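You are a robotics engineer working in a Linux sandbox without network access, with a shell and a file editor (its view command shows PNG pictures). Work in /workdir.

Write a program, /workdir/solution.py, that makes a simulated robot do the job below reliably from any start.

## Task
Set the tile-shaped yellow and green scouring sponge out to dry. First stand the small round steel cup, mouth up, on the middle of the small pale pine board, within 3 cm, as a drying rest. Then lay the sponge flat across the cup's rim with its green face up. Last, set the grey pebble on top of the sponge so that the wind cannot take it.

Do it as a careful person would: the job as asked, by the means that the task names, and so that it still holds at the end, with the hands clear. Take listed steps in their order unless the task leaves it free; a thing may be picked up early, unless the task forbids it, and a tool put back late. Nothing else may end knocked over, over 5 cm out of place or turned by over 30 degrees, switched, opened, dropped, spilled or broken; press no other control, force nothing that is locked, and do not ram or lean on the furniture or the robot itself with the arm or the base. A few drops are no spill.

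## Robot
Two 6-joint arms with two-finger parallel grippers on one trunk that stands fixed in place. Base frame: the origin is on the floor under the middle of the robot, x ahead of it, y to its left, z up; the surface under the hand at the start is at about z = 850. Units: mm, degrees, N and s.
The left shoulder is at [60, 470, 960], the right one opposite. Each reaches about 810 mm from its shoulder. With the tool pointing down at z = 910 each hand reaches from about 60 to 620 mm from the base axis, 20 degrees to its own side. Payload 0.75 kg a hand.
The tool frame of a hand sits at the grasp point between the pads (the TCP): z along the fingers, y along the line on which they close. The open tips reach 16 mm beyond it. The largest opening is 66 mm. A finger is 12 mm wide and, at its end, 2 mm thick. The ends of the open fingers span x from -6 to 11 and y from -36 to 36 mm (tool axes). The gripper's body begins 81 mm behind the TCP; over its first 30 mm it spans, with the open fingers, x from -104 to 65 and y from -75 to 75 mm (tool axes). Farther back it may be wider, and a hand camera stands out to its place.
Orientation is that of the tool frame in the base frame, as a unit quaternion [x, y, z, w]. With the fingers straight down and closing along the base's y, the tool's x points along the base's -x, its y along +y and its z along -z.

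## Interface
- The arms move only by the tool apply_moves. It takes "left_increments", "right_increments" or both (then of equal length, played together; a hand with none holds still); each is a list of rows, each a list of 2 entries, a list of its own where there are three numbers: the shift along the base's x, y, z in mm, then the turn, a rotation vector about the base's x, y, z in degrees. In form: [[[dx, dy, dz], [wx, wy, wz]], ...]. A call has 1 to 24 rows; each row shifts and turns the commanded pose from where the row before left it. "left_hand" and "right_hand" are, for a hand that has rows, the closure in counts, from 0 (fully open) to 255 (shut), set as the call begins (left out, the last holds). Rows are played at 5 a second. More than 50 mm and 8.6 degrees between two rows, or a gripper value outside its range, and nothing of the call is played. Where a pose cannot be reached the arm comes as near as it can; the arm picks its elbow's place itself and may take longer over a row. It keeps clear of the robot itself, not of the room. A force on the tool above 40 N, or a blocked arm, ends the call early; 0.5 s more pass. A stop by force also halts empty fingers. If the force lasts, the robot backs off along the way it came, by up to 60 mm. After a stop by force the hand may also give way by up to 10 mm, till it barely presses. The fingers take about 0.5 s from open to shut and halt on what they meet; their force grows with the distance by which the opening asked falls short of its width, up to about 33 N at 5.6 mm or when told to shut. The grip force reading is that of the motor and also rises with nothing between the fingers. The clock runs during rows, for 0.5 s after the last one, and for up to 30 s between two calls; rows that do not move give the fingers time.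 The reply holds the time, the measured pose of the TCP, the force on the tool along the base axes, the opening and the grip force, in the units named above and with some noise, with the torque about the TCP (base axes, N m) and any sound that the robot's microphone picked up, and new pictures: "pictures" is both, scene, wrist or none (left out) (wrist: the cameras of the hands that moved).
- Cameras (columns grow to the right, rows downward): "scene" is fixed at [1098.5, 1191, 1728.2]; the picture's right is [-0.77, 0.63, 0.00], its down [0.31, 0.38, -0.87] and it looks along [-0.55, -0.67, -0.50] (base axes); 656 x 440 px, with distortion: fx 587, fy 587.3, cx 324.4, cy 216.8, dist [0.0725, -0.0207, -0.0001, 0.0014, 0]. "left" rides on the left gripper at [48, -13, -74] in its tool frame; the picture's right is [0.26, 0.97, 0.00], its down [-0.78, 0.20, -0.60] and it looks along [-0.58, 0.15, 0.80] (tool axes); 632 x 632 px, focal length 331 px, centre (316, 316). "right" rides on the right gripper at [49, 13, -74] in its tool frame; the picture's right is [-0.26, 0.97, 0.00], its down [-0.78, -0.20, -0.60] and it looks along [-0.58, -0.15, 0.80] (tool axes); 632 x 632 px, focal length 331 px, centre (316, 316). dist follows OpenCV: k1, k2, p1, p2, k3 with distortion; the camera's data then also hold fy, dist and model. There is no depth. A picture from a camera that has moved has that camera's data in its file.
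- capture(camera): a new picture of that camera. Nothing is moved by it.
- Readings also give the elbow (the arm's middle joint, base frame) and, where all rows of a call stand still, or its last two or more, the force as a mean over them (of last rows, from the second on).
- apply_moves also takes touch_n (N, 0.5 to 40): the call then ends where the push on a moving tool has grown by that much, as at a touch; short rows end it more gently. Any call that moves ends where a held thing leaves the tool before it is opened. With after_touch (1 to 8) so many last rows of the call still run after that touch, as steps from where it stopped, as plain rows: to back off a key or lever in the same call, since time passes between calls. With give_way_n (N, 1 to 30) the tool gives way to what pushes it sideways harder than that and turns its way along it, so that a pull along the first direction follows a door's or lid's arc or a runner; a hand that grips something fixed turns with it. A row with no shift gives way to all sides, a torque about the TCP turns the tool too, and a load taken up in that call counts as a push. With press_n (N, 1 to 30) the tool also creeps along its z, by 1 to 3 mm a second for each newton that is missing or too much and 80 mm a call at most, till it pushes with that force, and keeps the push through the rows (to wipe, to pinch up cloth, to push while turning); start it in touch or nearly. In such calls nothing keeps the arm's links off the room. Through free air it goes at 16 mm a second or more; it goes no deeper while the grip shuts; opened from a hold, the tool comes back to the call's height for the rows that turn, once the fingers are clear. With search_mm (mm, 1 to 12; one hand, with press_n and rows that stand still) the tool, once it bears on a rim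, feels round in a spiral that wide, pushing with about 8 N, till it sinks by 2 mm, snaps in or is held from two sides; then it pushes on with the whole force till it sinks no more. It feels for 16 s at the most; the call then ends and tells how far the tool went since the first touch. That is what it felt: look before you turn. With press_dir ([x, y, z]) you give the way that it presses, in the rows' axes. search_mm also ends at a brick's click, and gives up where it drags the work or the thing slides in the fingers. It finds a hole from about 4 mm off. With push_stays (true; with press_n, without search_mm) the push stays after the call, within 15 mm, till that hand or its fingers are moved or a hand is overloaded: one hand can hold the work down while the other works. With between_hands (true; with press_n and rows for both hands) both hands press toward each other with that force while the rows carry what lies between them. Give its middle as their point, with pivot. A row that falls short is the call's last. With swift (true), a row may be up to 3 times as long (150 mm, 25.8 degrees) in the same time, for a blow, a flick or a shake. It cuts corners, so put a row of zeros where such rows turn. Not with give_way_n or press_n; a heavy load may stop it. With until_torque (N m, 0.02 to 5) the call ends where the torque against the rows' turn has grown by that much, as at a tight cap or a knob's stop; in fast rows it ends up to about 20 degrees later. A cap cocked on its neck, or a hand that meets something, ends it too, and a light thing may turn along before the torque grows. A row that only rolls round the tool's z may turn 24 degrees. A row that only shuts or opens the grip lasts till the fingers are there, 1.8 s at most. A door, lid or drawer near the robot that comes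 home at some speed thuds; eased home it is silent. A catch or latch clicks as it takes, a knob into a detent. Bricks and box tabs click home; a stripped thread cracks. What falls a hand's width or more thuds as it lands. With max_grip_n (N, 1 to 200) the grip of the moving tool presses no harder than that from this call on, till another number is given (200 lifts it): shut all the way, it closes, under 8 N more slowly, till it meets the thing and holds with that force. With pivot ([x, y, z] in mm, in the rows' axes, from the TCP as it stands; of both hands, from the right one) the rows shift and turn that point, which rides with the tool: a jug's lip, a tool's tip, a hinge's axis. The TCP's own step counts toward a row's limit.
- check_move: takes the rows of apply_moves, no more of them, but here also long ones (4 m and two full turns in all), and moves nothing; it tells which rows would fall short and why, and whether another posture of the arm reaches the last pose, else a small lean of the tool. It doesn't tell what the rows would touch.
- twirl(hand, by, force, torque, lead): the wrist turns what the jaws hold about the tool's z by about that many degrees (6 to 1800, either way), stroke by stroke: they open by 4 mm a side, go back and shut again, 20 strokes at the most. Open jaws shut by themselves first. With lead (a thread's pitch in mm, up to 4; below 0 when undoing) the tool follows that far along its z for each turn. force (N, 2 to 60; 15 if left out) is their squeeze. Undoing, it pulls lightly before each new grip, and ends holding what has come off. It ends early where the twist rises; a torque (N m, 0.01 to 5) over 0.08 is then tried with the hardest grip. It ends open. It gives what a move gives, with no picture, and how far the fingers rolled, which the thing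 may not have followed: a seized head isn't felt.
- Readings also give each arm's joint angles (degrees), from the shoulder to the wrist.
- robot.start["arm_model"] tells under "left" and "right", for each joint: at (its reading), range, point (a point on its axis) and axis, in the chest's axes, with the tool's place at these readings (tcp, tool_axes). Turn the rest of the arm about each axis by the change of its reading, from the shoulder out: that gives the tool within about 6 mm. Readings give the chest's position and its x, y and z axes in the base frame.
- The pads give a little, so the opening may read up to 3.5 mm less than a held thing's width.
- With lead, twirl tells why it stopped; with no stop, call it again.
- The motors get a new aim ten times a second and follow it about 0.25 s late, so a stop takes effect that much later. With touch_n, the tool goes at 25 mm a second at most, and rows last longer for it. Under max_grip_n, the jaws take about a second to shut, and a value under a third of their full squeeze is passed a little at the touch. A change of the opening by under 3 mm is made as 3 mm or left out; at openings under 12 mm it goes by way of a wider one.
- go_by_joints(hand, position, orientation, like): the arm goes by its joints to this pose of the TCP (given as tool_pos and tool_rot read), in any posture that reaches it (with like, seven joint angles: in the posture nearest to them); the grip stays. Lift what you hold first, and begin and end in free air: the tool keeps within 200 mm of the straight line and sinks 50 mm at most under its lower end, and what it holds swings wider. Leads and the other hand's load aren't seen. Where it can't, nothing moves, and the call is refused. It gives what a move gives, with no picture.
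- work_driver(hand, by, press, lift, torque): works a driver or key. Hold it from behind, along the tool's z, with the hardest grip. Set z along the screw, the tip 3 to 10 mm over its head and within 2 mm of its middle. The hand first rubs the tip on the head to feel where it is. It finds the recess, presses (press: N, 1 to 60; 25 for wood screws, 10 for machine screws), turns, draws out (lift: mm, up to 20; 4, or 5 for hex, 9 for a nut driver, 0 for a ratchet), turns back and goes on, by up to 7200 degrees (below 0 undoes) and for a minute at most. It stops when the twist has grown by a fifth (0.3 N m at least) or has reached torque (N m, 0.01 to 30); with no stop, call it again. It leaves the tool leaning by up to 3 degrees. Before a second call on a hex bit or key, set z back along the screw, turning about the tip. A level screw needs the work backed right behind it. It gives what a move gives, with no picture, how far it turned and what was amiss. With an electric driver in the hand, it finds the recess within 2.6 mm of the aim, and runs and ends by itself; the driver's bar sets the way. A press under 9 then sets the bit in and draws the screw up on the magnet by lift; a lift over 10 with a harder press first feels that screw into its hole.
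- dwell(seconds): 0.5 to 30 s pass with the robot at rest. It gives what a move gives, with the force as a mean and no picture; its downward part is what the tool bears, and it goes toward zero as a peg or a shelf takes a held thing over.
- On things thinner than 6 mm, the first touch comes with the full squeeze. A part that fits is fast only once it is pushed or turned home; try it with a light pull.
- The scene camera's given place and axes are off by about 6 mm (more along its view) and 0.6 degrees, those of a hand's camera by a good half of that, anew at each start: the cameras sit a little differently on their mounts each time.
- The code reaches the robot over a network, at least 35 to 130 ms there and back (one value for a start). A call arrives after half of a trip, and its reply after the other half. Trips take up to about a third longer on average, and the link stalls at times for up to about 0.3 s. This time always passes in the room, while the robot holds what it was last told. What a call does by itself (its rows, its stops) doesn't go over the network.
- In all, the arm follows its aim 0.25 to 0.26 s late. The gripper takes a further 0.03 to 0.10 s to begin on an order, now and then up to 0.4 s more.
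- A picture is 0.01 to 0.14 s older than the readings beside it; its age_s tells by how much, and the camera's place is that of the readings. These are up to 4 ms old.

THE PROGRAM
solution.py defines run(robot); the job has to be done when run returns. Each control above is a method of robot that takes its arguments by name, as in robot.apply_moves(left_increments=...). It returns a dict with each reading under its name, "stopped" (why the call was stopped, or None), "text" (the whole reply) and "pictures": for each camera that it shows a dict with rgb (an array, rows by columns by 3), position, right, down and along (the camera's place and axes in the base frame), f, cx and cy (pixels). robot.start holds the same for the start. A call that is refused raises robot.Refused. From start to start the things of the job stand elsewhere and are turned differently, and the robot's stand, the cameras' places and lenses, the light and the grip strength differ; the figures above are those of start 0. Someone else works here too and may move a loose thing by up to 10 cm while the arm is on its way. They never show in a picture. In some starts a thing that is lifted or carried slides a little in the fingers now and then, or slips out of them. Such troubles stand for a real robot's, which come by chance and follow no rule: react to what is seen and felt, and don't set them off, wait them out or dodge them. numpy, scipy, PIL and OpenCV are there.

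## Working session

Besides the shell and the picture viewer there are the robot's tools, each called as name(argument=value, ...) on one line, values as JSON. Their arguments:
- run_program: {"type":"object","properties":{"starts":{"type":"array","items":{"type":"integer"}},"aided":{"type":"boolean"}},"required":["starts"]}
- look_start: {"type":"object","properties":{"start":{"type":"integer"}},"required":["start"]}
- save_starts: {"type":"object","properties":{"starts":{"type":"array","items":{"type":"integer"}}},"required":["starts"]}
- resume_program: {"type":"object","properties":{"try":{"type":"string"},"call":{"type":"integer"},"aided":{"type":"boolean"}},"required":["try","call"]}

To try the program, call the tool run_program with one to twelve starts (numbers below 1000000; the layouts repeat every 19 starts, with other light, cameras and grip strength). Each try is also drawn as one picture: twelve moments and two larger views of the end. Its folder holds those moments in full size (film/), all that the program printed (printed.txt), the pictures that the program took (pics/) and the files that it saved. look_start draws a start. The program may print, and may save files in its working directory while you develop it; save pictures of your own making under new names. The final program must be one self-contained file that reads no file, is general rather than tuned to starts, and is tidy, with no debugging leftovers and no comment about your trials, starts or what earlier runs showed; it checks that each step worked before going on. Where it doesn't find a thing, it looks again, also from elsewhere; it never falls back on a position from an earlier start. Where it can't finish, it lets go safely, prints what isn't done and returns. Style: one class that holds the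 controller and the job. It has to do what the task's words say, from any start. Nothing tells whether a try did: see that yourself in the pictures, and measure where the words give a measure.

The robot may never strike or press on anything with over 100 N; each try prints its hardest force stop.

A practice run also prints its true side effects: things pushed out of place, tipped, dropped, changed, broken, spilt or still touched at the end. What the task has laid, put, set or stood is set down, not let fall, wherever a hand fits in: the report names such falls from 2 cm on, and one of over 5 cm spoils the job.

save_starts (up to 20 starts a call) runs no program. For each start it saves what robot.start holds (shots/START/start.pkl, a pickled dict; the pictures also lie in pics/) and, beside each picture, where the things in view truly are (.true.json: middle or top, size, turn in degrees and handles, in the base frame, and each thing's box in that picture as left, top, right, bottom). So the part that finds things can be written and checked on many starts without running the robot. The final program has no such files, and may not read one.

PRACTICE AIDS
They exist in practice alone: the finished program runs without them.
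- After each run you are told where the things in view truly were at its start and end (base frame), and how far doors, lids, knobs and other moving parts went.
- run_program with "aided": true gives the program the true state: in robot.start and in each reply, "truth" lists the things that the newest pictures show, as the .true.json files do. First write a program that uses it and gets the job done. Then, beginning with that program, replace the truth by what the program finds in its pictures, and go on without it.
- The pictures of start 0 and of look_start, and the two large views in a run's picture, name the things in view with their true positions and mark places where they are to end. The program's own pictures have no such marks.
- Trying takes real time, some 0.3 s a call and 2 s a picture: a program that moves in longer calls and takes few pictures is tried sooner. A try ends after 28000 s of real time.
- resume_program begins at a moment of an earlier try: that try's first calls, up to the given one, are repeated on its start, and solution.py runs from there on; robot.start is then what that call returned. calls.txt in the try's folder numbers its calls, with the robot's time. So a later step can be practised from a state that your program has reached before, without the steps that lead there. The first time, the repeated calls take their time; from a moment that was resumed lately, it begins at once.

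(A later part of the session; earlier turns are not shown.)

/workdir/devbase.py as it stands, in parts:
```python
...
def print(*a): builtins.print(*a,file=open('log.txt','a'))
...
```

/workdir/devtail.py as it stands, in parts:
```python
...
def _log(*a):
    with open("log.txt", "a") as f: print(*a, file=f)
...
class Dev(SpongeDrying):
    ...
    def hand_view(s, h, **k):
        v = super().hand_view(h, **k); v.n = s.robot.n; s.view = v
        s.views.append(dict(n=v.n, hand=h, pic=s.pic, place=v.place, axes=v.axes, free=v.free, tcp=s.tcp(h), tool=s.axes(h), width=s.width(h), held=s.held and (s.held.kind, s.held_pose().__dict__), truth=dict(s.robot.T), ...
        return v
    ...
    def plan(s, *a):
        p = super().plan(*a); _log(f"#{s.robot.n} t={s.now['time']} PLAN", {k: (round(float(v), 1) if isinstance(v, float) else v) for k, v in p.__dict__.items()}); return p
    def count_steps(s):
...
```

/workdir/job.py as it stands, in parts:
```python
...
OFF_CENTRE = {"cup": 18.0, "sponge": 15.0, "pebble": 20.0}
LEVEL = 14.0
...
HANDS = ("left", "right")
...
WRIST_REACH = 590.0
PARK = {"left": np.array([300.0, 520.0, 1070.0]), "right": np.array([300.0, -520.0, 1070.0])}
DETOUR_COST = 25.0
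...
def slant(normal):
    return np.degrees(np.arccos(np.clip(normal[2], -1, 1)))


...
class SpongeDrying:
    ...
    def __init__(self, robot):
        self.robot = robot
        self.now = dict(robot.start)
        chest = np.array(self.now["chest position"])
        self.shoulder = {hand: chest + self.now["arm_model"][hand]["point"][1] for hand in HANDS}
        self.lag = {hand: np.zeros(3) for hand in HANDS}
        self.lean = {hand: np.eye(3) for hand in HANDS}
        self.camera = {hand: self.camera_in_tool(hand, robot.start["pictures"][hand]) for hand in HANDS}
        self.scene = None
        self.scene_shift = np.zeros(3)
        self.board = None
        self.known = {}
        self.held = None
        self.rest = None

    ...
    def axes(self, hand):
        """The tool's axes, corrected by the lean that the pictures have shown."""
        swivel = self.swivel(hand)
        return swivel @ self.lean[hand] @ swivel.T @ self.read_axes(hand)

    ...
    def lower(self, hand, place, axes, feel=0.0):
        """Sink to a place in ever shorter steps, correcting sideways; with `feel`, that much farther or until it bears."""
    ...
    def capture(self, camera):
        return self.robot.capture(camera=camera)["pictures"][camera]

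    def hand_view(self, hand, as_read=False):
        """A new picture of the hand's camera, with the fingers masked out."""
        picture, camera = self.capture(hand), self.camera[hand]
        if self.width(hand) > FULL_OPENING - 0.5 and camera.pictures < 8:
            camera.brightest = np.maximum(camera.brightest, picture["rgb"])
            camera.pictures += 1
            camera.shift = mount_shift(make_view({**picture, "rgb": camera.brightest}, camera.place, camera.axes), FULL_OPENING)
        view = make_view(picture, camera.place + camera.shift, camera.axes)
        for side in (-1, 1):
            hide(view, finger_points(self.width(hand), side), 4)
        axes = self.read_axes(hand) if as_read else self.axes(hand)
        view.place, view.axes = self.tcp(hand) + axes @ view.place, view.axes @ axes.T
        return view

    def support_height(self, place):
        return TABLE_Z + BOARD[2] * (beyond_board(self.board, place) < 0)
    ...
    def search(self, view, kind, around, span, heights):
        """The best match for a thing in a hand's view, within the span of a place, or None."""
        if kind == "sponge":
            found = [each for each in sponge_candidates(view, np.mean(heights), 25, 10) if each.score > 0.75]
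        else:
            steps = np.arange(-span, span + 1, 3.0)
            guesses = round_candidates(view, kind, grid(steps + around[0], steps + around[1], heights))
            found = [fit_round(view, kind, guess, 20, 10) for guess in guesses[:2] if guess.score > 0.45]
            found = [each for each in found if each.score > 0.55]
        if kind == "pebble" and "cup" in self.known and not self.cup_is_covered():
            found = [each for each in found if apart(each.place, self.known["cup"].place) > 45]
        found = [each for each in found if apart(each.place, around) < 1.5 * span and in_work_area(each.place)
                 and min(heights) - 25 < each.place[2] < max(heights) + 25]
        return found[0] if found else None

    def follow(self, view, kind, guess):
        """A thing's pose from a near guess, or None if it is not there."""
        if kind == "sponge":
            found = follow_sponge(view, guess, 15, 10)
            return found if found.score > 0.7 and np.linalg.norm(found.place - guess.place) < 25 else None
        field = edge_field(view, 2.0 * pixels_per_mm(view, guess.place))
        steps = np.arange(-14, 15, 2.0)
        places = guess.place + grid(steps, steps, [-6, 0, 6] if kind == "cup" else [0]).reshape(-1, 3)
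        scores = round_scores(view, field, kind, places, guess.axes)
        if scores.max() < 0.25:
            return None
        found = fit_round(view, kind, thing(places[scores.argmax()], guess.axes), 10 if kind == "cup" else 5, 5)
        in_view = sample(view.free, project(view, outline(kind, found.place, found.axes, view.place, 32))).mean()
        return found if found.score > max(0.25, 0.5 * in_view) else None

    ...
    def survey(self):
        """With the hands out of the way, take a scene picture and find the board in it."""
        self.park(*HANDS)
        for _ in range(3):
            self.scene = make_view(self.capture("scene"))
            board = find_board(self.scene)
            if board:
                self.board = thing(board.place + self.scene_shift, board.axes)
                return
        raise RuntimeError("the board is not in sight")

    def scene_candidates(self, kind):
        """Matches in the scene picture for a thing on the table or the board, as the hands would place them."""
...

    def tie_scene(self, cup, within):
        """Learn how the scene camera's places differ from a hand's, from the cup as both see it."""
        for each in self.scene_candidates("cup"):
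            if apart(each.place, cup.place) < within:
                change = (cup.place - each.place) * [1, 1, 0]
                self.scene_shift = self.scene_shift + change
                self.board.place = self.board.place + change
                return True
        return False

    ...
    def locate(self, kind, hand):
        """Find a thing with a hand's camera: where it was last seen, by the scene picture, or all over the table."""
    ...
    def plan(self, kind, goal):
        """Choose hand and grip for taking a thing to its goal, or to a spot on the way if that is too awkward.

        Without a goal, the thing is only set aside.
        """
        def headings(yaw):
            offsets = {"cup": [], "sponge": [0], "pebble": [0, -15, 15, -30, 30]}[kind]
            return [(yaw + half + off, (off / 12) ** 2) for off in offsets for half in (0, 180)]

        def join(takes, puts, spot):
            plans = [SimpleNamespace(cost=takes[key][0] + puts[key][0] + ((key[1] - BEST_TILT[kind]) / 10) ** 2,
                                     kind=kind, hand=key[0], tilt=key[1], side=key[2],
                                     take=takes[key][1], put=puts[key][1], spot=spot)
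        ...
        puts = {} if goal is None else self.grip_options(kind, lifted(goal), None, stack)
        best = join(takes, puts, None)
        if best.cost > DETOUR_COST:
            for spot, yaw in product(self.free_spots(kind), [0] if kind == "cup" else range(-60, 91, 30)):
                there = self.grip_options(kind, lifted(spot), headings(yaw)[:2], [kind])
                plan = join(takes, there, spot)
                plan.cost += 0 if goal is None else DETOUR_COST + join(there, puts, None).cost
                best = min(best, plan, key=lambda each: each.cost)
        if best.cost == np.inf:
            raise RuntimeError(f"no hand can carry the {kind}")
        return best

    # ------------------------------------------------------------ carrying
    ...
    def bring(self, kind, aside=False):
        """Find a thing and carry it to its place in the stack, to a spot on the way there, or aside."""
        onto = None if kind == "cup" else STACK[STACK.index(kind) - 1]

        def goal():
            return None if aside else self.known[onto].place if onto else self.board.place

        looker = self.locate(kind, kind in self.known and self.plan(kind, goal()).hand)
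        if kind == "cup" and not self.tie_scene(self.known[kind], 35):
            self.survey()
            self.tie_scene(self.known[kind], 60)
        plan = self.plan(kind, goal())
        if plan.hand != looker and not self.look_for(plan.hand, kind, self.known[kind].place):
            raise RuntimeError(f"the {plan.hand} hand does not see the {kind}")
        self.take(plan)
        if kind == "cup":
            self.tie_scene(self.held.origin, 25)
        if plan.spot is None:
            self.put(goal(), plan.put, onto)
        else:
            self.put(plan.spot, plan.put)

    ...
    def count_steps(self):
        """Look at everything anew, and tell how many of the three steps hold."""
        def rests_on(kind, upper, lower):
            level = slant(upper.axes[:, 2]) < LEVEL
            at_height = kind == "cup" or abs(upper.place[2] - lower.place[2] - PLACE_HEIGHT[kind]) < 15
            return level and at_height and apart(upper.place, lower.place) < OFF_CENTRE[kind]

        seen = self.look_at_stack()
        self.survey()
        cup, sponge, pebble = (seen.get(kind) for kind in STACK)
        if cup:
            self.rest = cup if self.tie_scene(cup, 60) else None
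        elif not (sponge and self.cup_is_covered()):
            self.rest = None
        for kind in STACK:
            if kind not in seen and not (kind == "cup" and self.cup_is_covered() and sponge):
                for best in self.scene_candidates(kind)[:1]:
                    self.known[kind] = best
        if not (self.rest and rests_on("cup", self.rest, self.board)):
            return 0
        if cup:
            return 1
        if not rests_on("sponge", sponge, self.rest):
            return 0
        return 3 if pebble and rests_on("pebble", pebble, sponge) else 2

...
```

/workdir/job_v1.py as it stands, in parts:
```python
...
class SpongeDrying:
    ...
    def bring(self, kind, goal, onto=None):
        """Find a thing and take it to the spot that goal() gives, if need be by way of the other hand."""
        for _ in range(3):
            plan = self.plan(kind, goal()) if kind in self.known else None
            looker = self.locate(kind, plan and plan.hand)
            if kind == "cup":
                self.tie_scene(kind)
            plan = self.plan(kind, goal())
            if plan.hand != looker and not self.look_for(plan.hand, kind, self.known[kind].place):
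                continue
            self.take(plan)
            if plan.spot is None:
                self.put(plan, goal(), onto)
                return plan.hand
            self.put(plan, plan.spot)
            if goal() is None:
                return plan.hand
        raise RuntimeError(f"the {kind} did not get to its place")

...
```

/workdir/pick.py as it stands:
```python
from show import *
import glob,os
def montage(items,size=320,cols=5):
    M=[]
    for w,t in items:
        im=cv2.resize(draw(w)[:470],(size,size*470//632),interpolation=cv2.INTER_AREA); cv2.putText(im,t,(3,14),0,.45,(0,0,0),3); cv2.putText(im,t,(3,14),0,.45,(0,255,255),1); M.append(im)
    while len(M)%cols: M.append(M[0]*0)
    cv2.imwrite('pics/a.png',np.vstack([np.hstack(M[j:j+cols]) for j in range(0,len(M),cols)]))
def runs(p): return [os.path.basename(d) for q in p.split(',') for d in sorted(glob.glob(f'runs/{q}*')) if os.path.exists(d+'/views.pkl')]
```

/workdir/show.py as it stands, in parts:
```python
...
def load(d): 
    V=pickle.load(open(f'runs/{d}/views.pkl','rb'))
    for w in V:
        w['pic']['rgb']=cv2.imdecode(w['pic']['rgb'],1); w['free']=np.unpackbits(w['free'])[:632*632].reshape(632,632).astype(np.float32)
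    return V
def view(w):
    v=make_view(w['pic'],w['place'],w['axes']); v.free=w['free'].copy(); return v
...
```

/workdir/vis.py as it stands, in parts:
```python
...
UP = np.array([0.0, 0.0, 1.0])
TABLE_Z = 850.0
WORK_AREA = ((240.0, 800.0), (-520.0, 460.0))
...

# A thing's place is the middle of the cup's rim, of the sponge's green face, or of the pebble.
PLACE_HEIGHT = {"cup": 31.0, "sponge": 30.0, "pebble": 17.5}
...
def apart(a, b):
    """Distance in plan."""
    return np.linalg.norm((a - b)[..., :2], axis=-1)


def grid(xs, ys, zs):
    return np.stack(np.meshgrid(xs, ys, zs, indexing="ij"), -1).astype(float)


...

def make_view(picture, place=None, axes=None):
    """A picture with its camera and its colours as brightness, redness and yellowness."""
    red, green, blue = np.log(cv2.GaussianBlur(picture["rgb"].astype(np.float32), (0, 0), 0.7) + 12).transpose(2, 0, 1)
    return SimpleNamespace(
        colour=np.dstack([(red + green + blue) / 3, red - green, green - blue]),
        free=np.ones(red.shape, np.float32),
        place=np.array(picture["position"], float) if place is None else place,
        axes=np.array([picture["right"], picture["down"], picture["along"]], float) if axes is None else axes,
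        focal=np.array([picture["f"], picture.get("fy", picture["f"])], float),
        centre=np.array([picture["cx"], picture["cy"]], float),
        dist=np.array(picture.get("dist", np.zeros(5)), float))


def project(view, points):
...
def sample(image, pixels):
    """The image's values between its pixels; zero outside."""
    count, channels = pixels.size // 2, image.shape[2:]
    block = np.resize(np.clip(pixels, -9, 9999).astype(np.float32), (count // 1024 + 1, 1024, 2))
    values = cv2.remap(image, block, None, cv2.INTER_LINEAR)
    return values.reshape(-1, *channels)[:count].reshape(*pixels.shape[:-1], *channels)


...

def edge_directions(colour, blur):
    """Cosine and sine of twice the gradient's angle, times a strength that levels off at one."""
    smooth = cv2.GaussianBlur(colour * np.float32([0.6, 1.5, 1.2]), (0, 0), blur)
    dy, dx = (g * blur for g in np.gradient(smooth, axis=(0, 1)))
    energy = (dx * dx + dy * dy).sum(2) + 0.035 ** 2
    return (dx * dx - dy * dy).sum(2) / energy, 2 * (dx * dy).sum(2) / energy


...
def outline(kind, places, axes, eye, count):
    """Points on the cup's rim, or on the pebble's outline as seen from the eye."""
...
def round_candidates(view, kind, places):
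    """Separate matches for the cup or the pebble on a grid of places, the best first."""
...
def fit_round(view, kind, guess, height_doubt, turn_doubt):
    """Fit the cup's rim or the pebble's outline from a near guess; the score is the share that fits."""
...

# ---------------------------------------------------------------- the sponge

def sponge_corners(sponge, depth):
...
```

```bash
cd /workdir && python3 - <<'E'
s=open('vis.py').read()
s=s.replace('''def make_view(picture, place=None, axes=None):''','''def make_view(picture, place=None, axes=None):''')
s=s.replace('''def edge_directions(colour, blur):''','''def table_white(view):
    """The hue of the cloth's white stripes, or None if too little of the table is in view."""
    pixels = project(view, grid(np.arange(*WORK_AREA[0], 3), np.arange(*WORK_AREA[1], 3), [TABLE_Z]).reshape(-1, 3))
    colours = sample(view.colour, pixels)[sample(view.free, pixels) > 0.99]
    blue = colours @ [1, -1 / 3, -2 / 3]
    return np.median(colours[blue > np.percentile(blue, 93), 1:], 0) if len(blue) > 3000 else None


def balance(view, whites):
    """Add the view's white to those that its camera has shown, and take out what colour cast they reveal."""
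    white = table_white(view)
    if white is not None and len(whites) < 5:
        whites.append(white)
    if whites:
        white = np.median(whites, 0)
        view.colour[..., 1:] -= white - np.clip(white, *USUAL_WHITE)


def edge_directions(colour, blur):''')
s=s.replace('''# A thing's place is''','''# The usual least and greatest redness and yellowness of the cloth's white stripes.
USUAL_WHITE = ((0.0, 0.04), (0.05, 0.14))

# A thing's place is''')
s=s.replace('''# ---------------------------------------------------------------- the sponge
''','''def cloth_within(view, kind, found):
    """The share of the outline's inside that has the colours of the cloth or of wood."""
    loop = outline(kind, found.place, found.axes, view.place, 32)
    pixels = project(view, loop.mean(0) + (loop - loop.mean(0)) * np.linspace(0.3, 0.9, 5)[:, None, None])
    _, redness, yellowness = sample(view.colour, pixels)[sample(view.free, pixels) > 0.99].T
    return ((redness > 0.25) | (yellowness > 0.3) | (yellowness < -0.4)).sum() / max(len(redness), 1)


# ---------------------------------------------------------------- the sponge
''')
open('vis.py','w').write(s)
s=open('job.py').read()
s=s.replace('''np.array([300.0, 520.0, 1070.0])''','''np.array([320.0, 720.0, 1070.0])''')
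s=s.replace('''        self.scene = None
''','''        self.whites = {camera: [] for camera in (*HANDS, "scene")}
        self.scene = None
''')
s=s.replace('''view.axes @ axes.T
        return view
''','''view.axes @ axes.T
        balance(view, self.whites[hand])
        return view
''')
s=s.replace('''            self.scene = make_view(self.capture("scene"))
''','''            self.scene = make_view(self.capture("scene"))
            balance(self.scene, self.whites["scene"])
''')
s=s.replace('''        if scores.max() < 0.25:
            return None
''','''        if scores.max() < (0.25 if kind == "cup" else 0.14):
            return None
''')
s=s.replace('''        return found if found.score > max(0.25, 0.5 * in_view) else None''','''        fits = found.score > max(0.25, (0.73 if kind == "cup" else 0.5) * in_view)
        return found if fits and cloth_within(view, kind, found) < 0.2 else None''')
open('job.py','w').write(s)
E
cat > s1.py <<'E'
# search on every logged high view: hits, misses, false accepts
from pick import *
from vis import *
from multiprocessing import Pool
cv2.setNumThreads(1)
NAME = {"cup": "pastry ring", "pebble": "cloth weight"}
def one(r):
    out=[]; wh={'left':[],'right':[]}
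    for w in load(r):
        v=view(w); balance(v,wh[w['hand']])
        fs=[(k,g) for how,k,f,g in w['fits'] if how=='search' and w['tcp'][2]>975 and not w['held']]
        if not fs or any(k=='pebble' and f and how=='follow' for how,k,f,g in w['fits']): continue
        around=fs[0][1]['place']
        for kind in NAME:
            if any(n not in w['truth'] for n in NAME.values()): continue
            T={k:np.array(w['truth'][n]['centre']) for k,n in NAME.items()}
            steps=np.arange(-135,136,3.); low=TABLE_Z+PLACE_HEIGHT[kind]
            G=round_candidates(v,kind,grid(steps+around[0],steps+around[1],np.arange(low-12,low+30,15)))
            tv=sample(v.free,project(v,outline(kind,T[kind]+UP*(15.5 if kind=='cup' else 0),np.eye(3),v.place,32))).mean()*(np.abs(T[kind]-around)[:2].max()<135)
            res=[]
            for g in G[:2]:
                if g.score<.3: continue
                f=fit_round(v,kind,g,20,10)
                loop=outline(kind,f.place,f.axes,v.place,32); P=project(v,loop.mean(0)+(loop-loop.mean(0))*np.linspace(.1,.85,6)[:,None,None]); c=sample(v.colour,P)[sample(v.free,P)>.99]
                if len(c)<5: continue
                other='cup' if kind=='pebble' else 'pebble'
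                res.append(('T' if apart(f.place,T[kind])<30 else 'O' if apart(f.place,T[other])<50 else 'F',g.score,f.score,cloth_within(v,kind,f),*np.percentile(c[:,0],[10,50,90]),f.place[2]-low))
            out.append((r,w['n'],kind,tv,res))
    return out
if __name__=='__main__':
    R=sum(Pool(2).map(one,runs('008,009,010')),[]); pickle.dump(R,open('s1.pkl','wb'))
E
time python3 s1.py; cat > s2.py <<'E'
import pickle,numpy as np
np.set_printoptions(suppress=True,precision=2,linewidth=200)
R=pickle.load(open('s1.pkl','rb'))
for k in ('cup','pebble'):
    A=[(r,x) for r in R if r[2]==k for x in r[4]]
    P=np.array([x[1:] for r,x in A if x[0]=='T']); print(k,len(P),'guess fit cloth b10 b50 b90 dz'); print(np.percentile(P,[0,3,10,50,90,100],axis=0))
    acc=lambda x:x[1]>.45 and x[2]>.55
    for r,x in A:
        if x[0]!='T' and x[1]>.4 and x[2]>.5: print('  ',x[0],r[0],r[1],np.array(x[1:]))
    print(' missed',[(r[0][4:],r[1],round(float(r[3]),1),[np.round(x[1:3],2).tolist() for x in r[4] if x[0]=='T']) for r in R if r[2]==k and r[3]>.8 and not any(x[0]=='T' and acc(x) for x in r[4])])
E
python3 s2.py
```

```text
cup 165 guess fit cloth b10 b50 b90 dz
[[  0.33   0.47   0.     3.46   3.77   4.1  -34.4 ]
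 [  0.44   0.61   0.     3.5    3.9    4.27 -12.71]
 [  0.5    0.65   0.     3.56   4.01   4.4   -4.59]
 [  0.84   0.9    0.     3.84   4.15   4.59   7.83]
 [  0.93   0.98   0.06   4.05   4.35   5.11  23.39]
 [  0.95   1.     0.34   4.37   5.01   5.58  29.35]]
   O 008_start0 144 [  0.43   0.85   0.14   4.46   4.78   5.1  -10.47]
   F 008_start0 144 [  0.42   0.72   0.06   3.95   4.09   4.86 -36.27]
   F 008_start0 190 [  0.5    0.6    0.     4.5    4.82   4.91 -10.05]
   F 008_start0 396 [  0.41   0.51   0.03   3.95   4.38   4.9  -24.67]
   F 008_start1 45 [0.46 0.83 0.13 4.21 4.5  5.02 4.2 ]
   F 008_start1 147 [ 0.4   0.51  0.1   4.36  4.52  5.02 -0.64]
   F 008_start12 119 [0.51 0.64 0.08 4.42 4.61 5.25 2.57]
   F 008_start12 165 [ 0.41  0.72  0.1   4.32  4.49  5.16 -0.52]
   F 008_start12 170 [0.51 0.61 0.09 4.35 4.41 4.85 1.37]
   F 008_start12 170 [ 0.41  0.58  0.    3.56  3.95  4.65 10.18]
   F 008_start12 209 [ 0.45  0.54  0.09  4.37  4.45  5.09 26.99]
   F 008_start12 209 [0.4  0.64 0.11 4.39 4.55 5.22 0.44]
   F 009_start0 51 [  0.44   0.56   0.03   4.34   4.56   5.   -15.39]
   O 009_start16 98 [  0.43   0.82   0.06   4.44   4.72   5.07 -12.98]
   O 009_start16 111 [ 0.42  0.62  0.16  4.38  4.65  5.06 -6.14]
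   O 010_start11 17 [ 0.47  0.74  0.01  4.31  4.99  5.17 18.12]
   O 010_start11 17 [0.42 0.69 0.04 4.26 5.1  5.19 6.14]
   O 010_start11 37 [0.42 0.58 0.   4.37 5.05 5.17 8.85]
   F 010_start13 103 [  0.43   0.56   0.04   4.36   4.43   5.24 -20.83]
   F 010_start21 40 [ 0.47  0.54  0.1   4.41  4.5   5.29 -7.03]
   F 010_start31 28 [ 0.43  0.58  0.06  4.13  4.42  4.86 28.6 ]
   F 010_start31 114 [ 0.47  0.58  0.09  4.33  4.54  5.1  -1.09]
   F 010_start31 159 [ 0.43  0.64  0.11  4.44  4.66  5.2  -4.2 ]
   F 010_start31 196 [ 0.44  0.53  0.09  4.34  4.41  5.14 -0.68]
   F 010_start31 242 [  0.43   0.53   0.11   4.31   4.37   5.17 -15.54]
   O 010_start8 96 [  0.46   0.67   0.03   3.88   4.77   5.13 -11.45]
 missed [('start0', 91, 1.0, []), ('start0', 106, 1.0, []), ('start0', 139, 1.0, []), ('start0', 190, 1.0, []), ('start0', 220, 1.0, []), ('start0', 225, 1.0, []), ('start0', 344, 1.0, []), ('start0', 349, 1.0, []), ('start1', 94, 1.0, []), ('start1', 152, 1.0, [[0.4, 0.58]]), ('start1', 188, 1.0, [[0.45, 0.65]]), ('start1', 205, 1.0, [[0.45, 0.71]]), ('start1', 223, 1.0, [[0.45, 0.69]]), ('start1', 241, 1.0, [[0.44, 0.65]]), ('start1', 260, 1.0, [[0.44, 0.76]]), ('start1', 278, 1.0, [[0.43, 0.75]]), ('start1', 297, 1.0, [[0.44, 0.72]]), ('start1', 317, 1.0, [[0.44, 0.67]]), ('start1', 337, 1.0, [[0.44, 0.67]]), ('start1', 373, 1.0, [[0.44, 0.68]]), ('start1', 391, 1.0, [[0.45, 0.67]]), ('start1', 409, 1.0, [[0.45, 0.71]]), ('start1', 428, 1.0, [[0.44, 0.67]]), ('start12', 119, 1.0, []), ('start12', 165, 1.0, []), ('start2', 93, 1.0, []), ('start4', 419, 1.0, []), ('start4', 476, 1.0, []), ('start4', 510, 1.0, []), ('start4', 515, 1.0, []), ('start4', 600, 1.0, []), ('start4', 605, 1.0, []), ('start4', 728, 1.0, []), ('start4', 734, 1.0, []), ('start4', 777, 1.0, []), ('start4',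 810, 1.0, []), ('start4', 815, 1.0, []), ('start4', 829, 1.0, []), ('start9', 105, 1.0, []), ('start9', 121, 1.0, []), ('start18', 121, 1.0, []), ('start18', 209, 1.0, []), ('start31', 114, 1.0, [])]
pebble 166 guess fit cloth b10 b50 b90 dz
[[  0.32   0.36   0.     4.31   4.55   4.87 -18.01]
 [  0.38   0.44   0.     4.36   4.6    4.94 -17.03]
 [  0.42   0.54   0.     4.44   4.64   4.98 -11.57]
 [  0.59   0.88   0.     4.69   5.04   5.13   3.82]
 [  0.73   0.99   0.01   5.08   5.3    5.36  13.06]
 [  0.83   1.     0.03   5.24   5.4    5.46  64.74]]
   F 008_start0 190 [ 0.46  0.58  0.    4.8   4.86  4.97 25.12]
   O 008_start1 152 [ 0.62  0.65  0.    5.03  5.12  5.17 39.44]
   F 008_start1 223 [  0.58   0.89   0.     4.58   4.7    5.1  -10.59]
   F 008_start1 237 [ 0.53  0.92  0.    4.53  4.68  5.   -8.07]
   F 008_start1 292 [  0.47   0.88   0.     4.48   4.63   4.94 -10.44]
   F 008_start1 297 [  0.55   0.82   0.     4.56   4.69   5.08 -13.09]
   F 008_start1 373 [  0.6    0.81   0.     4.6    4.73   5.16 -11.89]
   O 010_start28 109 [  0.49   0.82   0.     4.21   4.69   4.83 -12.37]
   O 010_start28 154 [  0.44   0.83   0.     4.31   4.64   4.73 -13.04]
   O 010_start28 198 [  0.43   0.82   0.     4.12   4.6    4.76 -10.08]
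 missed [('start1', 183, 1.0, [[0.45, 0.76], [0.4, 0.76]]), ('start1', 223, 1.0, [[0.45, 0.92]]), ('start1', 292, 1.0, []), ('start1', 297, 1.0, [[0.43, 0.86]]), ('start1', 331, 1.0, [[0.44, 0.83], [0.38, 0.85]]), ('start1', 441, 1.0, [[0.44, 0.75], [0.43, 0.72]])]
real	3m7.236s
user	5m56.452s
sys	0m7.138s
```

```bash
cd /workdir && python3 - <<'E'
import pickle,numpy as np
R=pickle.load(open('s1.pkl','rb'))
for k in ('cup','pebble'):
    B=sorted([(round(float(max(x[1]*x[2] for x in r[4] if x[0]=='T')),2),r[0][1:],r[1]) for r in R if r[2]==k and r[3]>.8 and any(x[0]=='T' for x in r[4]) and r[0]!='008_start1'])
    print(k,len(B),B[:9])
    print(' false',sorted([(round(float(x[1]*x[2]),2),x[0],r[0][1:],r[1]) for r in R if r[2]==k for x in r[4] if x[0]!='T' and r[0]!='008_start1'])[-6:])
E
```

```text
cup 92 [(0.49, '10_start21', 7), (0.52, '08_start2', 8), (0.58, '08_start0', 511), (0.59, '10_start18', 30), (0.66, '10_start10', 121), (0.66, '10_start18', 7), (0.66, '10_start6', 8), (0.67, '09_start16', 8), (0.67, '10_start10', 44)]
 false [(0.31, 'O', '10_start8', 96), (0.32, 'F', '08_start0', 396), (0.32, 'F', '08_start12', 119), (0.34, 'O', '10_start11', 17), (0.36, 'O', '09_start16', 98), (0.37, 'O', '08_start0', 144)]
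pebble 59 [(0.29, '08_start0', 190), (0.39, '08_start4', 476), (0.4, '09_start17', 19), (0.4, '09_start3', 123), (0.41, '09_start3', 103), (0.52, '09_start17', 112), (0.53, '09_start16', 111), (0.54, '09_start16', 98), (0.57, '08_start4', 777)]
 false [(0.27, 'F', '08_start0', 190), (0.28, 'O', '10_start28', 19), (0.31, 'O', '10_start28', 65), (0.35, 'O', '10_start28', 198), (0.37, 'O', '10_start28', 154), (0.41, 'O', '10_start28', 109)]
```

```bash
cd /workdir && python3 - <<'E'
s=open('job.py').read()
def rep(a,b):
    global s
    assert s.count(a)==1,(s.count(a),a)
    s=s.replace(a,b)
rep('''            found = [fit_round(view, kind, guess, 20, 10) for guess in guesses[:2] if guess.score > 0.45]
            found = [each for each in found if each.score > 0.55]
''','''            fits = [(guess, fit_round(view, kind, guess, 20, 10)) for guess in guesses[:2] if guess.score > 0.38]
            found = [fit for guess, fit in fits if guess.score * fit.score > (0.42 if kind == "cup" else 0.3)]
''')
rep('''        if best.cost == np.inf:
            raise RuntimeError(f"no hand can carry the {kind}")
        return best
''','''        return best if best.cost < np.inf else None
''')
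rep('''        Without a goal, the thing is only set aside.
''','''        Without a goal, the thing is only set aside. Gives None if no hand can do it.
''')
rep('''        looker = self.locate(kind, kind in self.known and self.plan(kind, goal()).hand)
''','''        plan = self.plan(kind, goal()) if kind in self.known else None
        looker = self.locate(kind, plan and plan.hand)
''')
rep('''        plan = self.plan(kind, goal())
        if plan.hand''','''        plan = self.plan(kind, goal())
        if plan is None:
            raise RuntimeError(f"no hand can carry the {kind}")
        if plan.hand''')
rep('''        def rests_on(kind, upper, lower):
            level = slant(upper.axes[:, 2]) < LEVEL
            at_height = kind == "cup" or abs(upper.place[2] - lower.place[2] - PLACE_HEIGHT[kind]) < 15
            return level and at_height and apart(upper.place, lower.place) < OFF_CENTRE[kind]
''','''        def rests_on(kind, upper, lower, slack=0):
            level = slant(upper.axes[:, 2]) < LEVEL
            at_height = kind == "cup" or abs(upper.place[2] - lower.place[2] - PLACE_HEIGHT[kind]) < 15
            return level and at_height and apart(upper.place, lower.place) < OFF_CENTRE[kind] + slack
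''')
rep('''                for best in self.scene_candidates(kind)[:1]:
                    self.known[kind] = best
        if not (self.rest and rests_on("cup", self.rest, self.board)):''','''                self.take_lead(kind)
        if not (self.rest and rests_on("cup", self.rest, self.board, slack=0 if cup else 8)):''')
rep('''    def tie_scene(self, cup, within):''','''    def take_lead(self, kind):
        """Update a thing's place from the scene picture; a weak match far from the last sighting does not count."""
        for each in self.scene_candidates(kind):
            if kind not in self.known or each.score > 0.5 or apart(each.place, self.known[kind].place) < 130:
                self.known[kind] = each
                return

    def tie_scene(self, cup, within):''')
open('job.py','w').write(s)
s=open('devtail.py').read()
s=s.replace('''p = super().plan(*a); _log(f"#{s.robot.n} t={s.now['time']} PLAN", {k''','''p = super().plan(*a); _log(f"#{s.robot.n} t={s.now['time']} PLAN", p and {k''')
s=s.replace("free=v.free,","free=v.free.copy(),")
open('devtail.py','w').write(s)
E
cat vis.py job.py devtail.py > solution.py && python3 -c "import solution"
```

```text
(no output)
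```

run_program(starts=[10,11,18,28,31], aided=true)

```text
start 10: the program ran to its end; ended at 226 s after 147 calls; force stops 0; side effects: none; picture: runs/015_start10/film.png
truly, at the start (base frame, mm): pastry ring middle [547.0, 239.0, 865.0], turned 16.0 degrees; pine board middle [525.0, -42.0, 857.0], turned -144.0 degrees; scouring sponge middle [521.0, -346.0, 865.0]; cloth weight middle [378.0, 167.0, 867.0], turned -15.0 degrees
truly, at the end (base frame, mm): pastry ring middle [514.0, -44.0, 880.0], turned -24.0 degrees; pine board middle [525.0, -42.0, 857.0], turned -144.0 degrees; scouring sponge middle [511.0, -42.0, 911.0]; cloth weight middle [513.0, -44.0, 942.0], turned -62.0 degrees
Done: the cup stands on the board, the sponge lies across it and the pebble on top.

start 11: the program ran to its end; ended at 227 s after 158 calls; force stops 0; side effects: none; picture: runs/015_start11/film.png
truly, at the start (base frame, mm): pastry ring middle [539.0, 247.0, 865.0], turned -161.0 degrees; pine board middle [433.0, -62.0, 857.0], turned 0.0 degrees; scouring sponge middle [566.0, -279.0, 865.0]; cloth weight middle [392.0, 250.0, 867.0], turned 91.0 degrees
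truly, at the end (base frame, mm): pastry ring middle [430.0, -63.0, 880.0], turned 147.0 degrees; pine board middle [433.0, -62.0, 857.0], turned 0.0 degrees; scouring sponge middle [430.0, -66.0, 911.0]; cloth weight middle [428.0, -65.0, 942.0], turned 129.0 degrees
Mishap: the cup is no longer where it was
Done: the cup stands on the board, the sponge lies across it and the pebble on top.

start 18: the program ran to its end; ended at 191 s after 129 calls; force stops 0; side effects: none; picture: runs/015_start18/film.png
truly, at the start (base frame, mm): pastry ring middle [655.0, 116.0, 865.0], turned 104.0 degrees; pine board middle [476.0, -87.0, 857.0], turned -67.0 degrees; scouring sponge middle [345.0, -328.0, 865.0]; cloth weight middle [327.0, 179.0, 867.0], turned 16.0 degrees
truly, at the end (base frame, mm): pastry ring middle [475.0, -83.0, 880.0], turned 89.0 degrees; pine board middle [476.0, -87.0, 857.0], turned -67.0 degrees; scouring sponge middle [476.0, -83.0, 911.0]; cloth weight middle [473.0, -82.0, 942.0], turned -54.0 degrees
Done: the cup stands on the board, the sponge lies across it and the pebble on top.

start 28: the program ran to its end; ended at 212 s after 149 calls; force stops 0; side effects: none; picture: runs/015_start28/film.png
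truly, at the start (base frame, mm): pastry ring middle [644.0, 195.0, 865.0], turned -111.0 degrees; pine board middle [406.0, 18.0, 857.0], turned 101.0 degrees; scouring sponge middle [580.0, -268.0, 865.0]; cloth weight middle [384.0, 239.0, 867.0], turned -72.0 degrees
truly, at the end (base frame, mm): pastry ring middle [403.0, 16.0, 880.0], turned -137.0 degrees; pine board middle [406.0, 18.0, 857.0], turned 101.0 degrees; scouring sponge middle [403.0, 15.0, 911.0]; cloth weight middle [404.0, 14.0, 942.0], turned -62.0 degrees
Done: the cup stands on the board, the sponge lies across it and the pebble on top.

start 31: the program ran to its end; ended at 327 s after 226 calls; force stops 0; side effects: none; picture: runs/015_start31/film.png
truly, at the start (base frame, mm): pastry ring middle [494.0, 161.0, 865.0], turned 138.0 degrees; pine board middle [598.0, -107.0, 857.0], turned -98.0 degrees; scouring sponge middle [595.0, -288.0, 865.0]; cloth weight middle [391.0, 250.0, 867.0], turned -156.0 degrees
truly, at the end (base frame, mm): pastry ring middle [595.0, -111.0, 880.0], turned 116.0 degrees; pine board middle [598.0, -107.0, 857.0], turned -98.0 degrees; scouring sponge middle [592.0, -109.0, 911.0]; cloth weight middle [595.0, -107.0, 942.0], turned 33.0 degrees
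Mishap: the cup is no longer where it was
Mishap: the pebble slipped out of the fingers
Done: the cup stands on the board, the sponge lies across it and the pebble on top.
```

run_program(starts=[100,101,102,103,104,105,106,107,108,109,110,111], aided=true)

```text
start 100: the program ran to its end; ended at 207 s after 147 calls; force stops 0; side effects: none; picture: runs/016_start100/film.png
truly, at the start (base frame, mm): pastry ring middle [580.0, 144.0, 865.0], turned -35.0 degrees; pine board middle [396.0, -77.0, 857.0], turned -161.0 degrees; scouring sponge middle [377.0, -293.0, 865.0]; cloth weight middle [481.0, 155.0, 867.0], turned 143.0 degrees
truly, at the end (base frame, mm): pastry ring middle [391.0, -72.0, 880.0], turned -59.0 degrees; pine board middle [396.0, -77.0, 857.0], turned -161.0 degrees; scouring sponge middle [390.0, -73.0, 911.0]; cloth weight middle [391.0, -73.0, 942.0], turned 119.0 degrees
Done: the cup stands on the board, the sponge lies across it and the pebble on top.

start 101: the program ran to its end; ended at 204 s after 140 calls; force stops 0; side effects: none; picture: runs/016_start101/film.png
truly, at the start (base frame, mm): pastry ring middle [625.0, 296.0, 865.0], turned -107.0 degrees; pine board middle [578.0, 30.0, 857.0], turned 175.0 degrees; scouring sponge middle [360.0, -153.0, 865.0]; cloth weight middle [400.0, 221.0, 867.0], turned 27.0 degrees
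truly, at the end (base frame, mm): pastry ring middle [579.0, 25.0, 880.0], turned -104.0 degrees; pine board middle [578.0, 30.0, 857.0], turned 175.0 degrees; scouring sponge middle [574.0, 25.0, 911.0]; cloth weight middle [574.0, 23.0, 942.0], turned 113.0 degrees
Mishap: the cup is no longer where it was
Done: the cup stands on the board, the sponge lies across it and the pebble on top.

start 102: the program ran to its end; ended at 223 s after 154 calls; force stops 0; side effects: none; picture: runs/016_start102/film.png
truly, at the start (base frame, mm): pastry ring middle [541.0, 185.0, 865.0], turned -172.0 degrees; pine board middle [447.0, -107.0, 857.0], turned 79.0 degrees; scouring sponge middle [375.0, -289.0, 865.0]; cloth weight middle [351.0, 132.0, 867.0], turned 75.0 degrees
truly, at the end (base frame, mm): pastry ring middle [445.0, -92.0, 880.0], turned -178.0 degrees; pine board middle [447.0, -107.0, 857.0], turned 79.0 degrees; scouring sponge middle [442.0, -93.0, 911.0]; cloth weight middle [445.0, -91.0, 942.0], turned 45.0 degrees
Done: the cup stands on the board, the sponge lies across it and the pebble on top.

start 103: the program ran to its end; ended at 201 s after 144 calls; force stops 0; side effects: none; picture: runs/016_start103/film.png
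truly, at the start (base frame, mm): pastry ring middle [495.0, 188.0, 865.0], turned -17.0 degrees; pine board middle [438.0, -95.0, 857.0], turned 110.0 degrees; scouring sponge middle [341.0, -327.0, 865.0]; cloth weight middle [340.0, 181.0, 867.0], turned -111.0 degrees
truly, at the end (base frame, mm): pastry ring middle [441.0, -95.0, 880.0], turned -22.0 degrees; pine board middle [438.0, -95.0, 857.0], turned 110.0 degrees; scouring sponge middle [440.0, -91.0, 911.0]; cloth weight middle [436.0, -93.0, 942.0], turned -152.0 degrees
Done: the cup stands on the board, the sponge lies across it and the pebble on top.

start 104: the program ran to its end; ended at 226 s after 153 calls; force stops 0; side effects: none; picture: runs/016_start104/film.png
truly, at the start (base frame, mm): pastry ring middle [644.0, 195.0, 865.0], turned -111.0 degrees; pine board middle [406.0, 18.0, 857.0], turned 101.0 degrees; scouring sponge middle [580.0, -268.0, 865.0]; cloth weight middle [384.0, 239.0, 867.0], turned -72.0 degrees
truly, at the end (base frame, mm): pastry ring middle [401.0, 18.0, 880.0], turned -137.0 degrees; pine board middle [406.0, 18.0, 857.0], turned 101.0 degrees; scouring sponge middle [397.0, 17.0, 911.0]; cloth weight middle [397.0, 14.0, 942.0], turned -62.0 degrees
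Mishap: the cup is no longer where it was
Done: the cup stands on the board, the sponge lies across it and the pebble on top.

start 105: the program ran to its end; ended at 206 s after 146 calls; force stops 0; side effects: none; picture: runs/016_start105/film.png
truly, at the start (base frame, mm): pastry ring middle [547.0, 239.0, 865.0], turned 16.0 degrees; pine board middle [525.0, -42.0, 857.0], turned -144.0 degrees; scouring sponge middle [521.0, -346.0, 865.0]; cloth weight middle [378.0, 167.0, 867.0], turned -15.0 degrees
truly, at the end (base frame, mm): pastry ring middle [515.0, -42.0, 880.0], turned -21.0 degrees; pine board middle [525.0, -42.0, 857.0], turned -144.0 degrees; scouring sponge middle [511.0, -41.0, 911.0]; cloth weight middle [513.0, -44.0, 942.0], turned -52.0 degrees
Done: the cup stands on the board, the sponge lies across it and the pebble on top.

start 106: the program ran to its end; ended at 248 s after 161 calls; force stops 0; side effects: none; picture: runs/016_start106/film.png
truly, at the start (base frame, mm): pastry ring middle [539.0, 247.0, 865.0], turned -161.0 degrees; pine board middle [433.0, -62.0, 857.0], turned 0.0 degrees; scouring sponge middle [566.0, -279.0, 865.0]; cloth weight middle [392.0, 250.0, 867.0], turned 91.0 degrees
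truly, at the end (base frame, mm): pastry ring middle [427.0, -55.0, 880.0], turned 144.0 degrees; pine board middle [433.0, -62.0, 857.0], turned 0.0 degrees; scouring sponge middle [427.0, -57.0, 911.0]; cloth weight middle [425.0, -55.0, 942.0], turned 118.0 degrees
Mishap: the pebble is no longer where it was
Done: the cup stands on the board, the sponge lies across it and the pebble on top.

start 107: the program ran to its end; ended at 337 s after 223 calls; force stops 0; side effects: table weight was dropped, not set down; picture: runs/016_start107/film.png
truly, at the start (base frame, mm): pastry ring middle [494.0, 161.0, 865.0], turned 138.0 degrees; pine board middle [598.0, -107.0, 857.0], turned -98.0 degrees; scouring sponge middle [595.0, -288.0, 865.0]; cloth weight middle [391.0, 250.0, 867.0], turned -156.0 degrees
truly, at the end (base frame, mm): pastry ring middle [588.0, -105.0, 880.0], turned 56.0 degrees; pine board middle [598.0, -107.0, 857.0], turned -98.0 degrees; scouring sponge middle [584.0, -102.0, 911.0]; cloth weight middle [502.0, 104.0, 868.0], turned -123.0 degrees
Mishap: the cup slipped out of the fingers
Mishap: the pebble slipped out of the fingers
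Mishap: no hand can carry the pebble
Not done: the pebble does not lie on the sponge

start 108: the program ran to its end; ended at 235 s after 163 calls; force stops 0; side effects: none; picture: runs/016_start108/film.png
truly, at the start (base frame, mm): pastry ring middle [541.0, 199.0, 865.0], turned -27.0 degrees; pine board middle [512.0, -33.0, 857.0], turned 124.0 degrees; scouring sponge middle [566.0, -305.0, 865.0]; cloth weight middle [352.0, 175.0, 867.0], turned -39.0 degrees
truly, at the end (base frame, mm): pastry ring middle [513.0, -26.0, 880.0], turned -6.0 degrees; pine board middle [512.0, -33.0, 857.0], turned 124.0 degrees; scouring sponge middle [513.0, -27.0, 911.0]; cloth weight middle [512.0, -28.0, 942.0], turned -69.0 degrees
Mishap: the cup is no longer where it was
Done: the cup stands on the board, the sponge lies across it and the pebble on top.

start 109: the program ran to its end; ended at 254 s after 179 calls; force stops 0; side effects: none; picture: runs/016_start109/film.png
truly, at the start (base frame, mm): pastry ring middle [487.0, 139.0, 865.0], turned 28.0 degrees; pine board middle [458.0, -154.0, 857.0], turned -85.0 degrees; scouring sponge middle [335.0, -368.0, 865.0]; cloth weight middle [347.0, 106.0, 867.0], turned 0.0 degrees
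truly, at the end (base frame, mm): pastry ring middle [448.0, -151.0, 880.0], turned -17.0 degrees; pine board middle [458.0, -154.0, 857.0], turned -85.0 degrees; scouring sponge middle [447.0, -151.0, 911.0]; cloth weight middle [446.0, -148.0, 942.0], turned 13.0 degrees
Done: the cup stands on the board, the sponge lies across it and the pebble on top.

start 110: the program ran to its end; ended at 407 s after 270 calls; force stops 0; side effects: table weight was dropped, not set down; picture: runs/016_start110/film.png
truly, at the start (base frame, mm): pastry ring middle [579.0, 121.0, 865.0], turned 48.0 degrees; pine board middle [448.0, -82.0, 857.0], turned 85.0 degrees; scouring sponge middle [577.0, -297.0, 865.0]; cloth weight middle [460.0, 176.0, 867.0], turned -84.0 degrees
truly, at the end (base frame, mm): pastry ring middle [447.0, -73.0, 880.0], turned 20.0 degrees; pine board middle [448.0, -82.0, 857.0], turned 85.0 degrees; scouring sponge middle [447.0, -72.0, 911.0]; cloth weight middle [412.0, 106.0, 865.0], turned 3.0 degrees
Mishap: the pebble slipped out of the fingers
Mishap: the pebble slipped out of the fingers
Mishap: the pebble slipped out of the fingers
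Mishap: the pebble slipped out of the fingers
Mishap: the pebble slipped out of the fingers
Not done: the pebble does not lie on the sponge

start 111: the program ran to its end; ended at 391 s after 268 calls; force stops 3, the hardest at 40 N; side effects: none; picture: runs/016_start111/film.png
truly, at the start (base frame, mm): pastry ring middle [617.0, 218.0, 865.0], turned 111.0 degrees; pine board middle [531.0, -28.0, 857.0], turned 50.0 degrees; scouring sponge middle [491.0, -253.0, 865.0]; cloth weight middle [327.0, 194.0, 867.0], turned -127.0 degrees
truly, at the end (base frame, mm): pastry ring middle [531.0, -22.0, 880.0], turned 129.0 degrees; pine board middle [531.0, -28.0, 857.0], turned 50.0 degrees; scouring sponge middle [527.0, -22.0, 911.0]; cloth weight middle [325.0, 191.0, 867.0], turned -140.0 degrees
Mishap: the cup is no longer where it was
Mishap: the right hand was stopped in row 4 (right hand): the force on the tool passed its limit at 40 N (the readings are from after the stop); the commanded pose is now the measured one
While clearing up: the right hand was stopped in row 4 (right hand): the force on the tool passed its limit at 40 N (the readings are from after the stop); the commanded pose is now the measured one
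Mishap: the pebble is no longer where it was
Mishap: the pebble slipped out of the fingers
Mishap: the right hand was stopped in row 4 (right hand): the force on the tool passed its limit at 40 N (the readings are from after the stop); the commanded pose is now the measured one
Not done: the pebble does not lie on the sponge
```

```bash
ls /workdir/runs | tail -3
```

```text
016_start109
016_start110
016_start111
```

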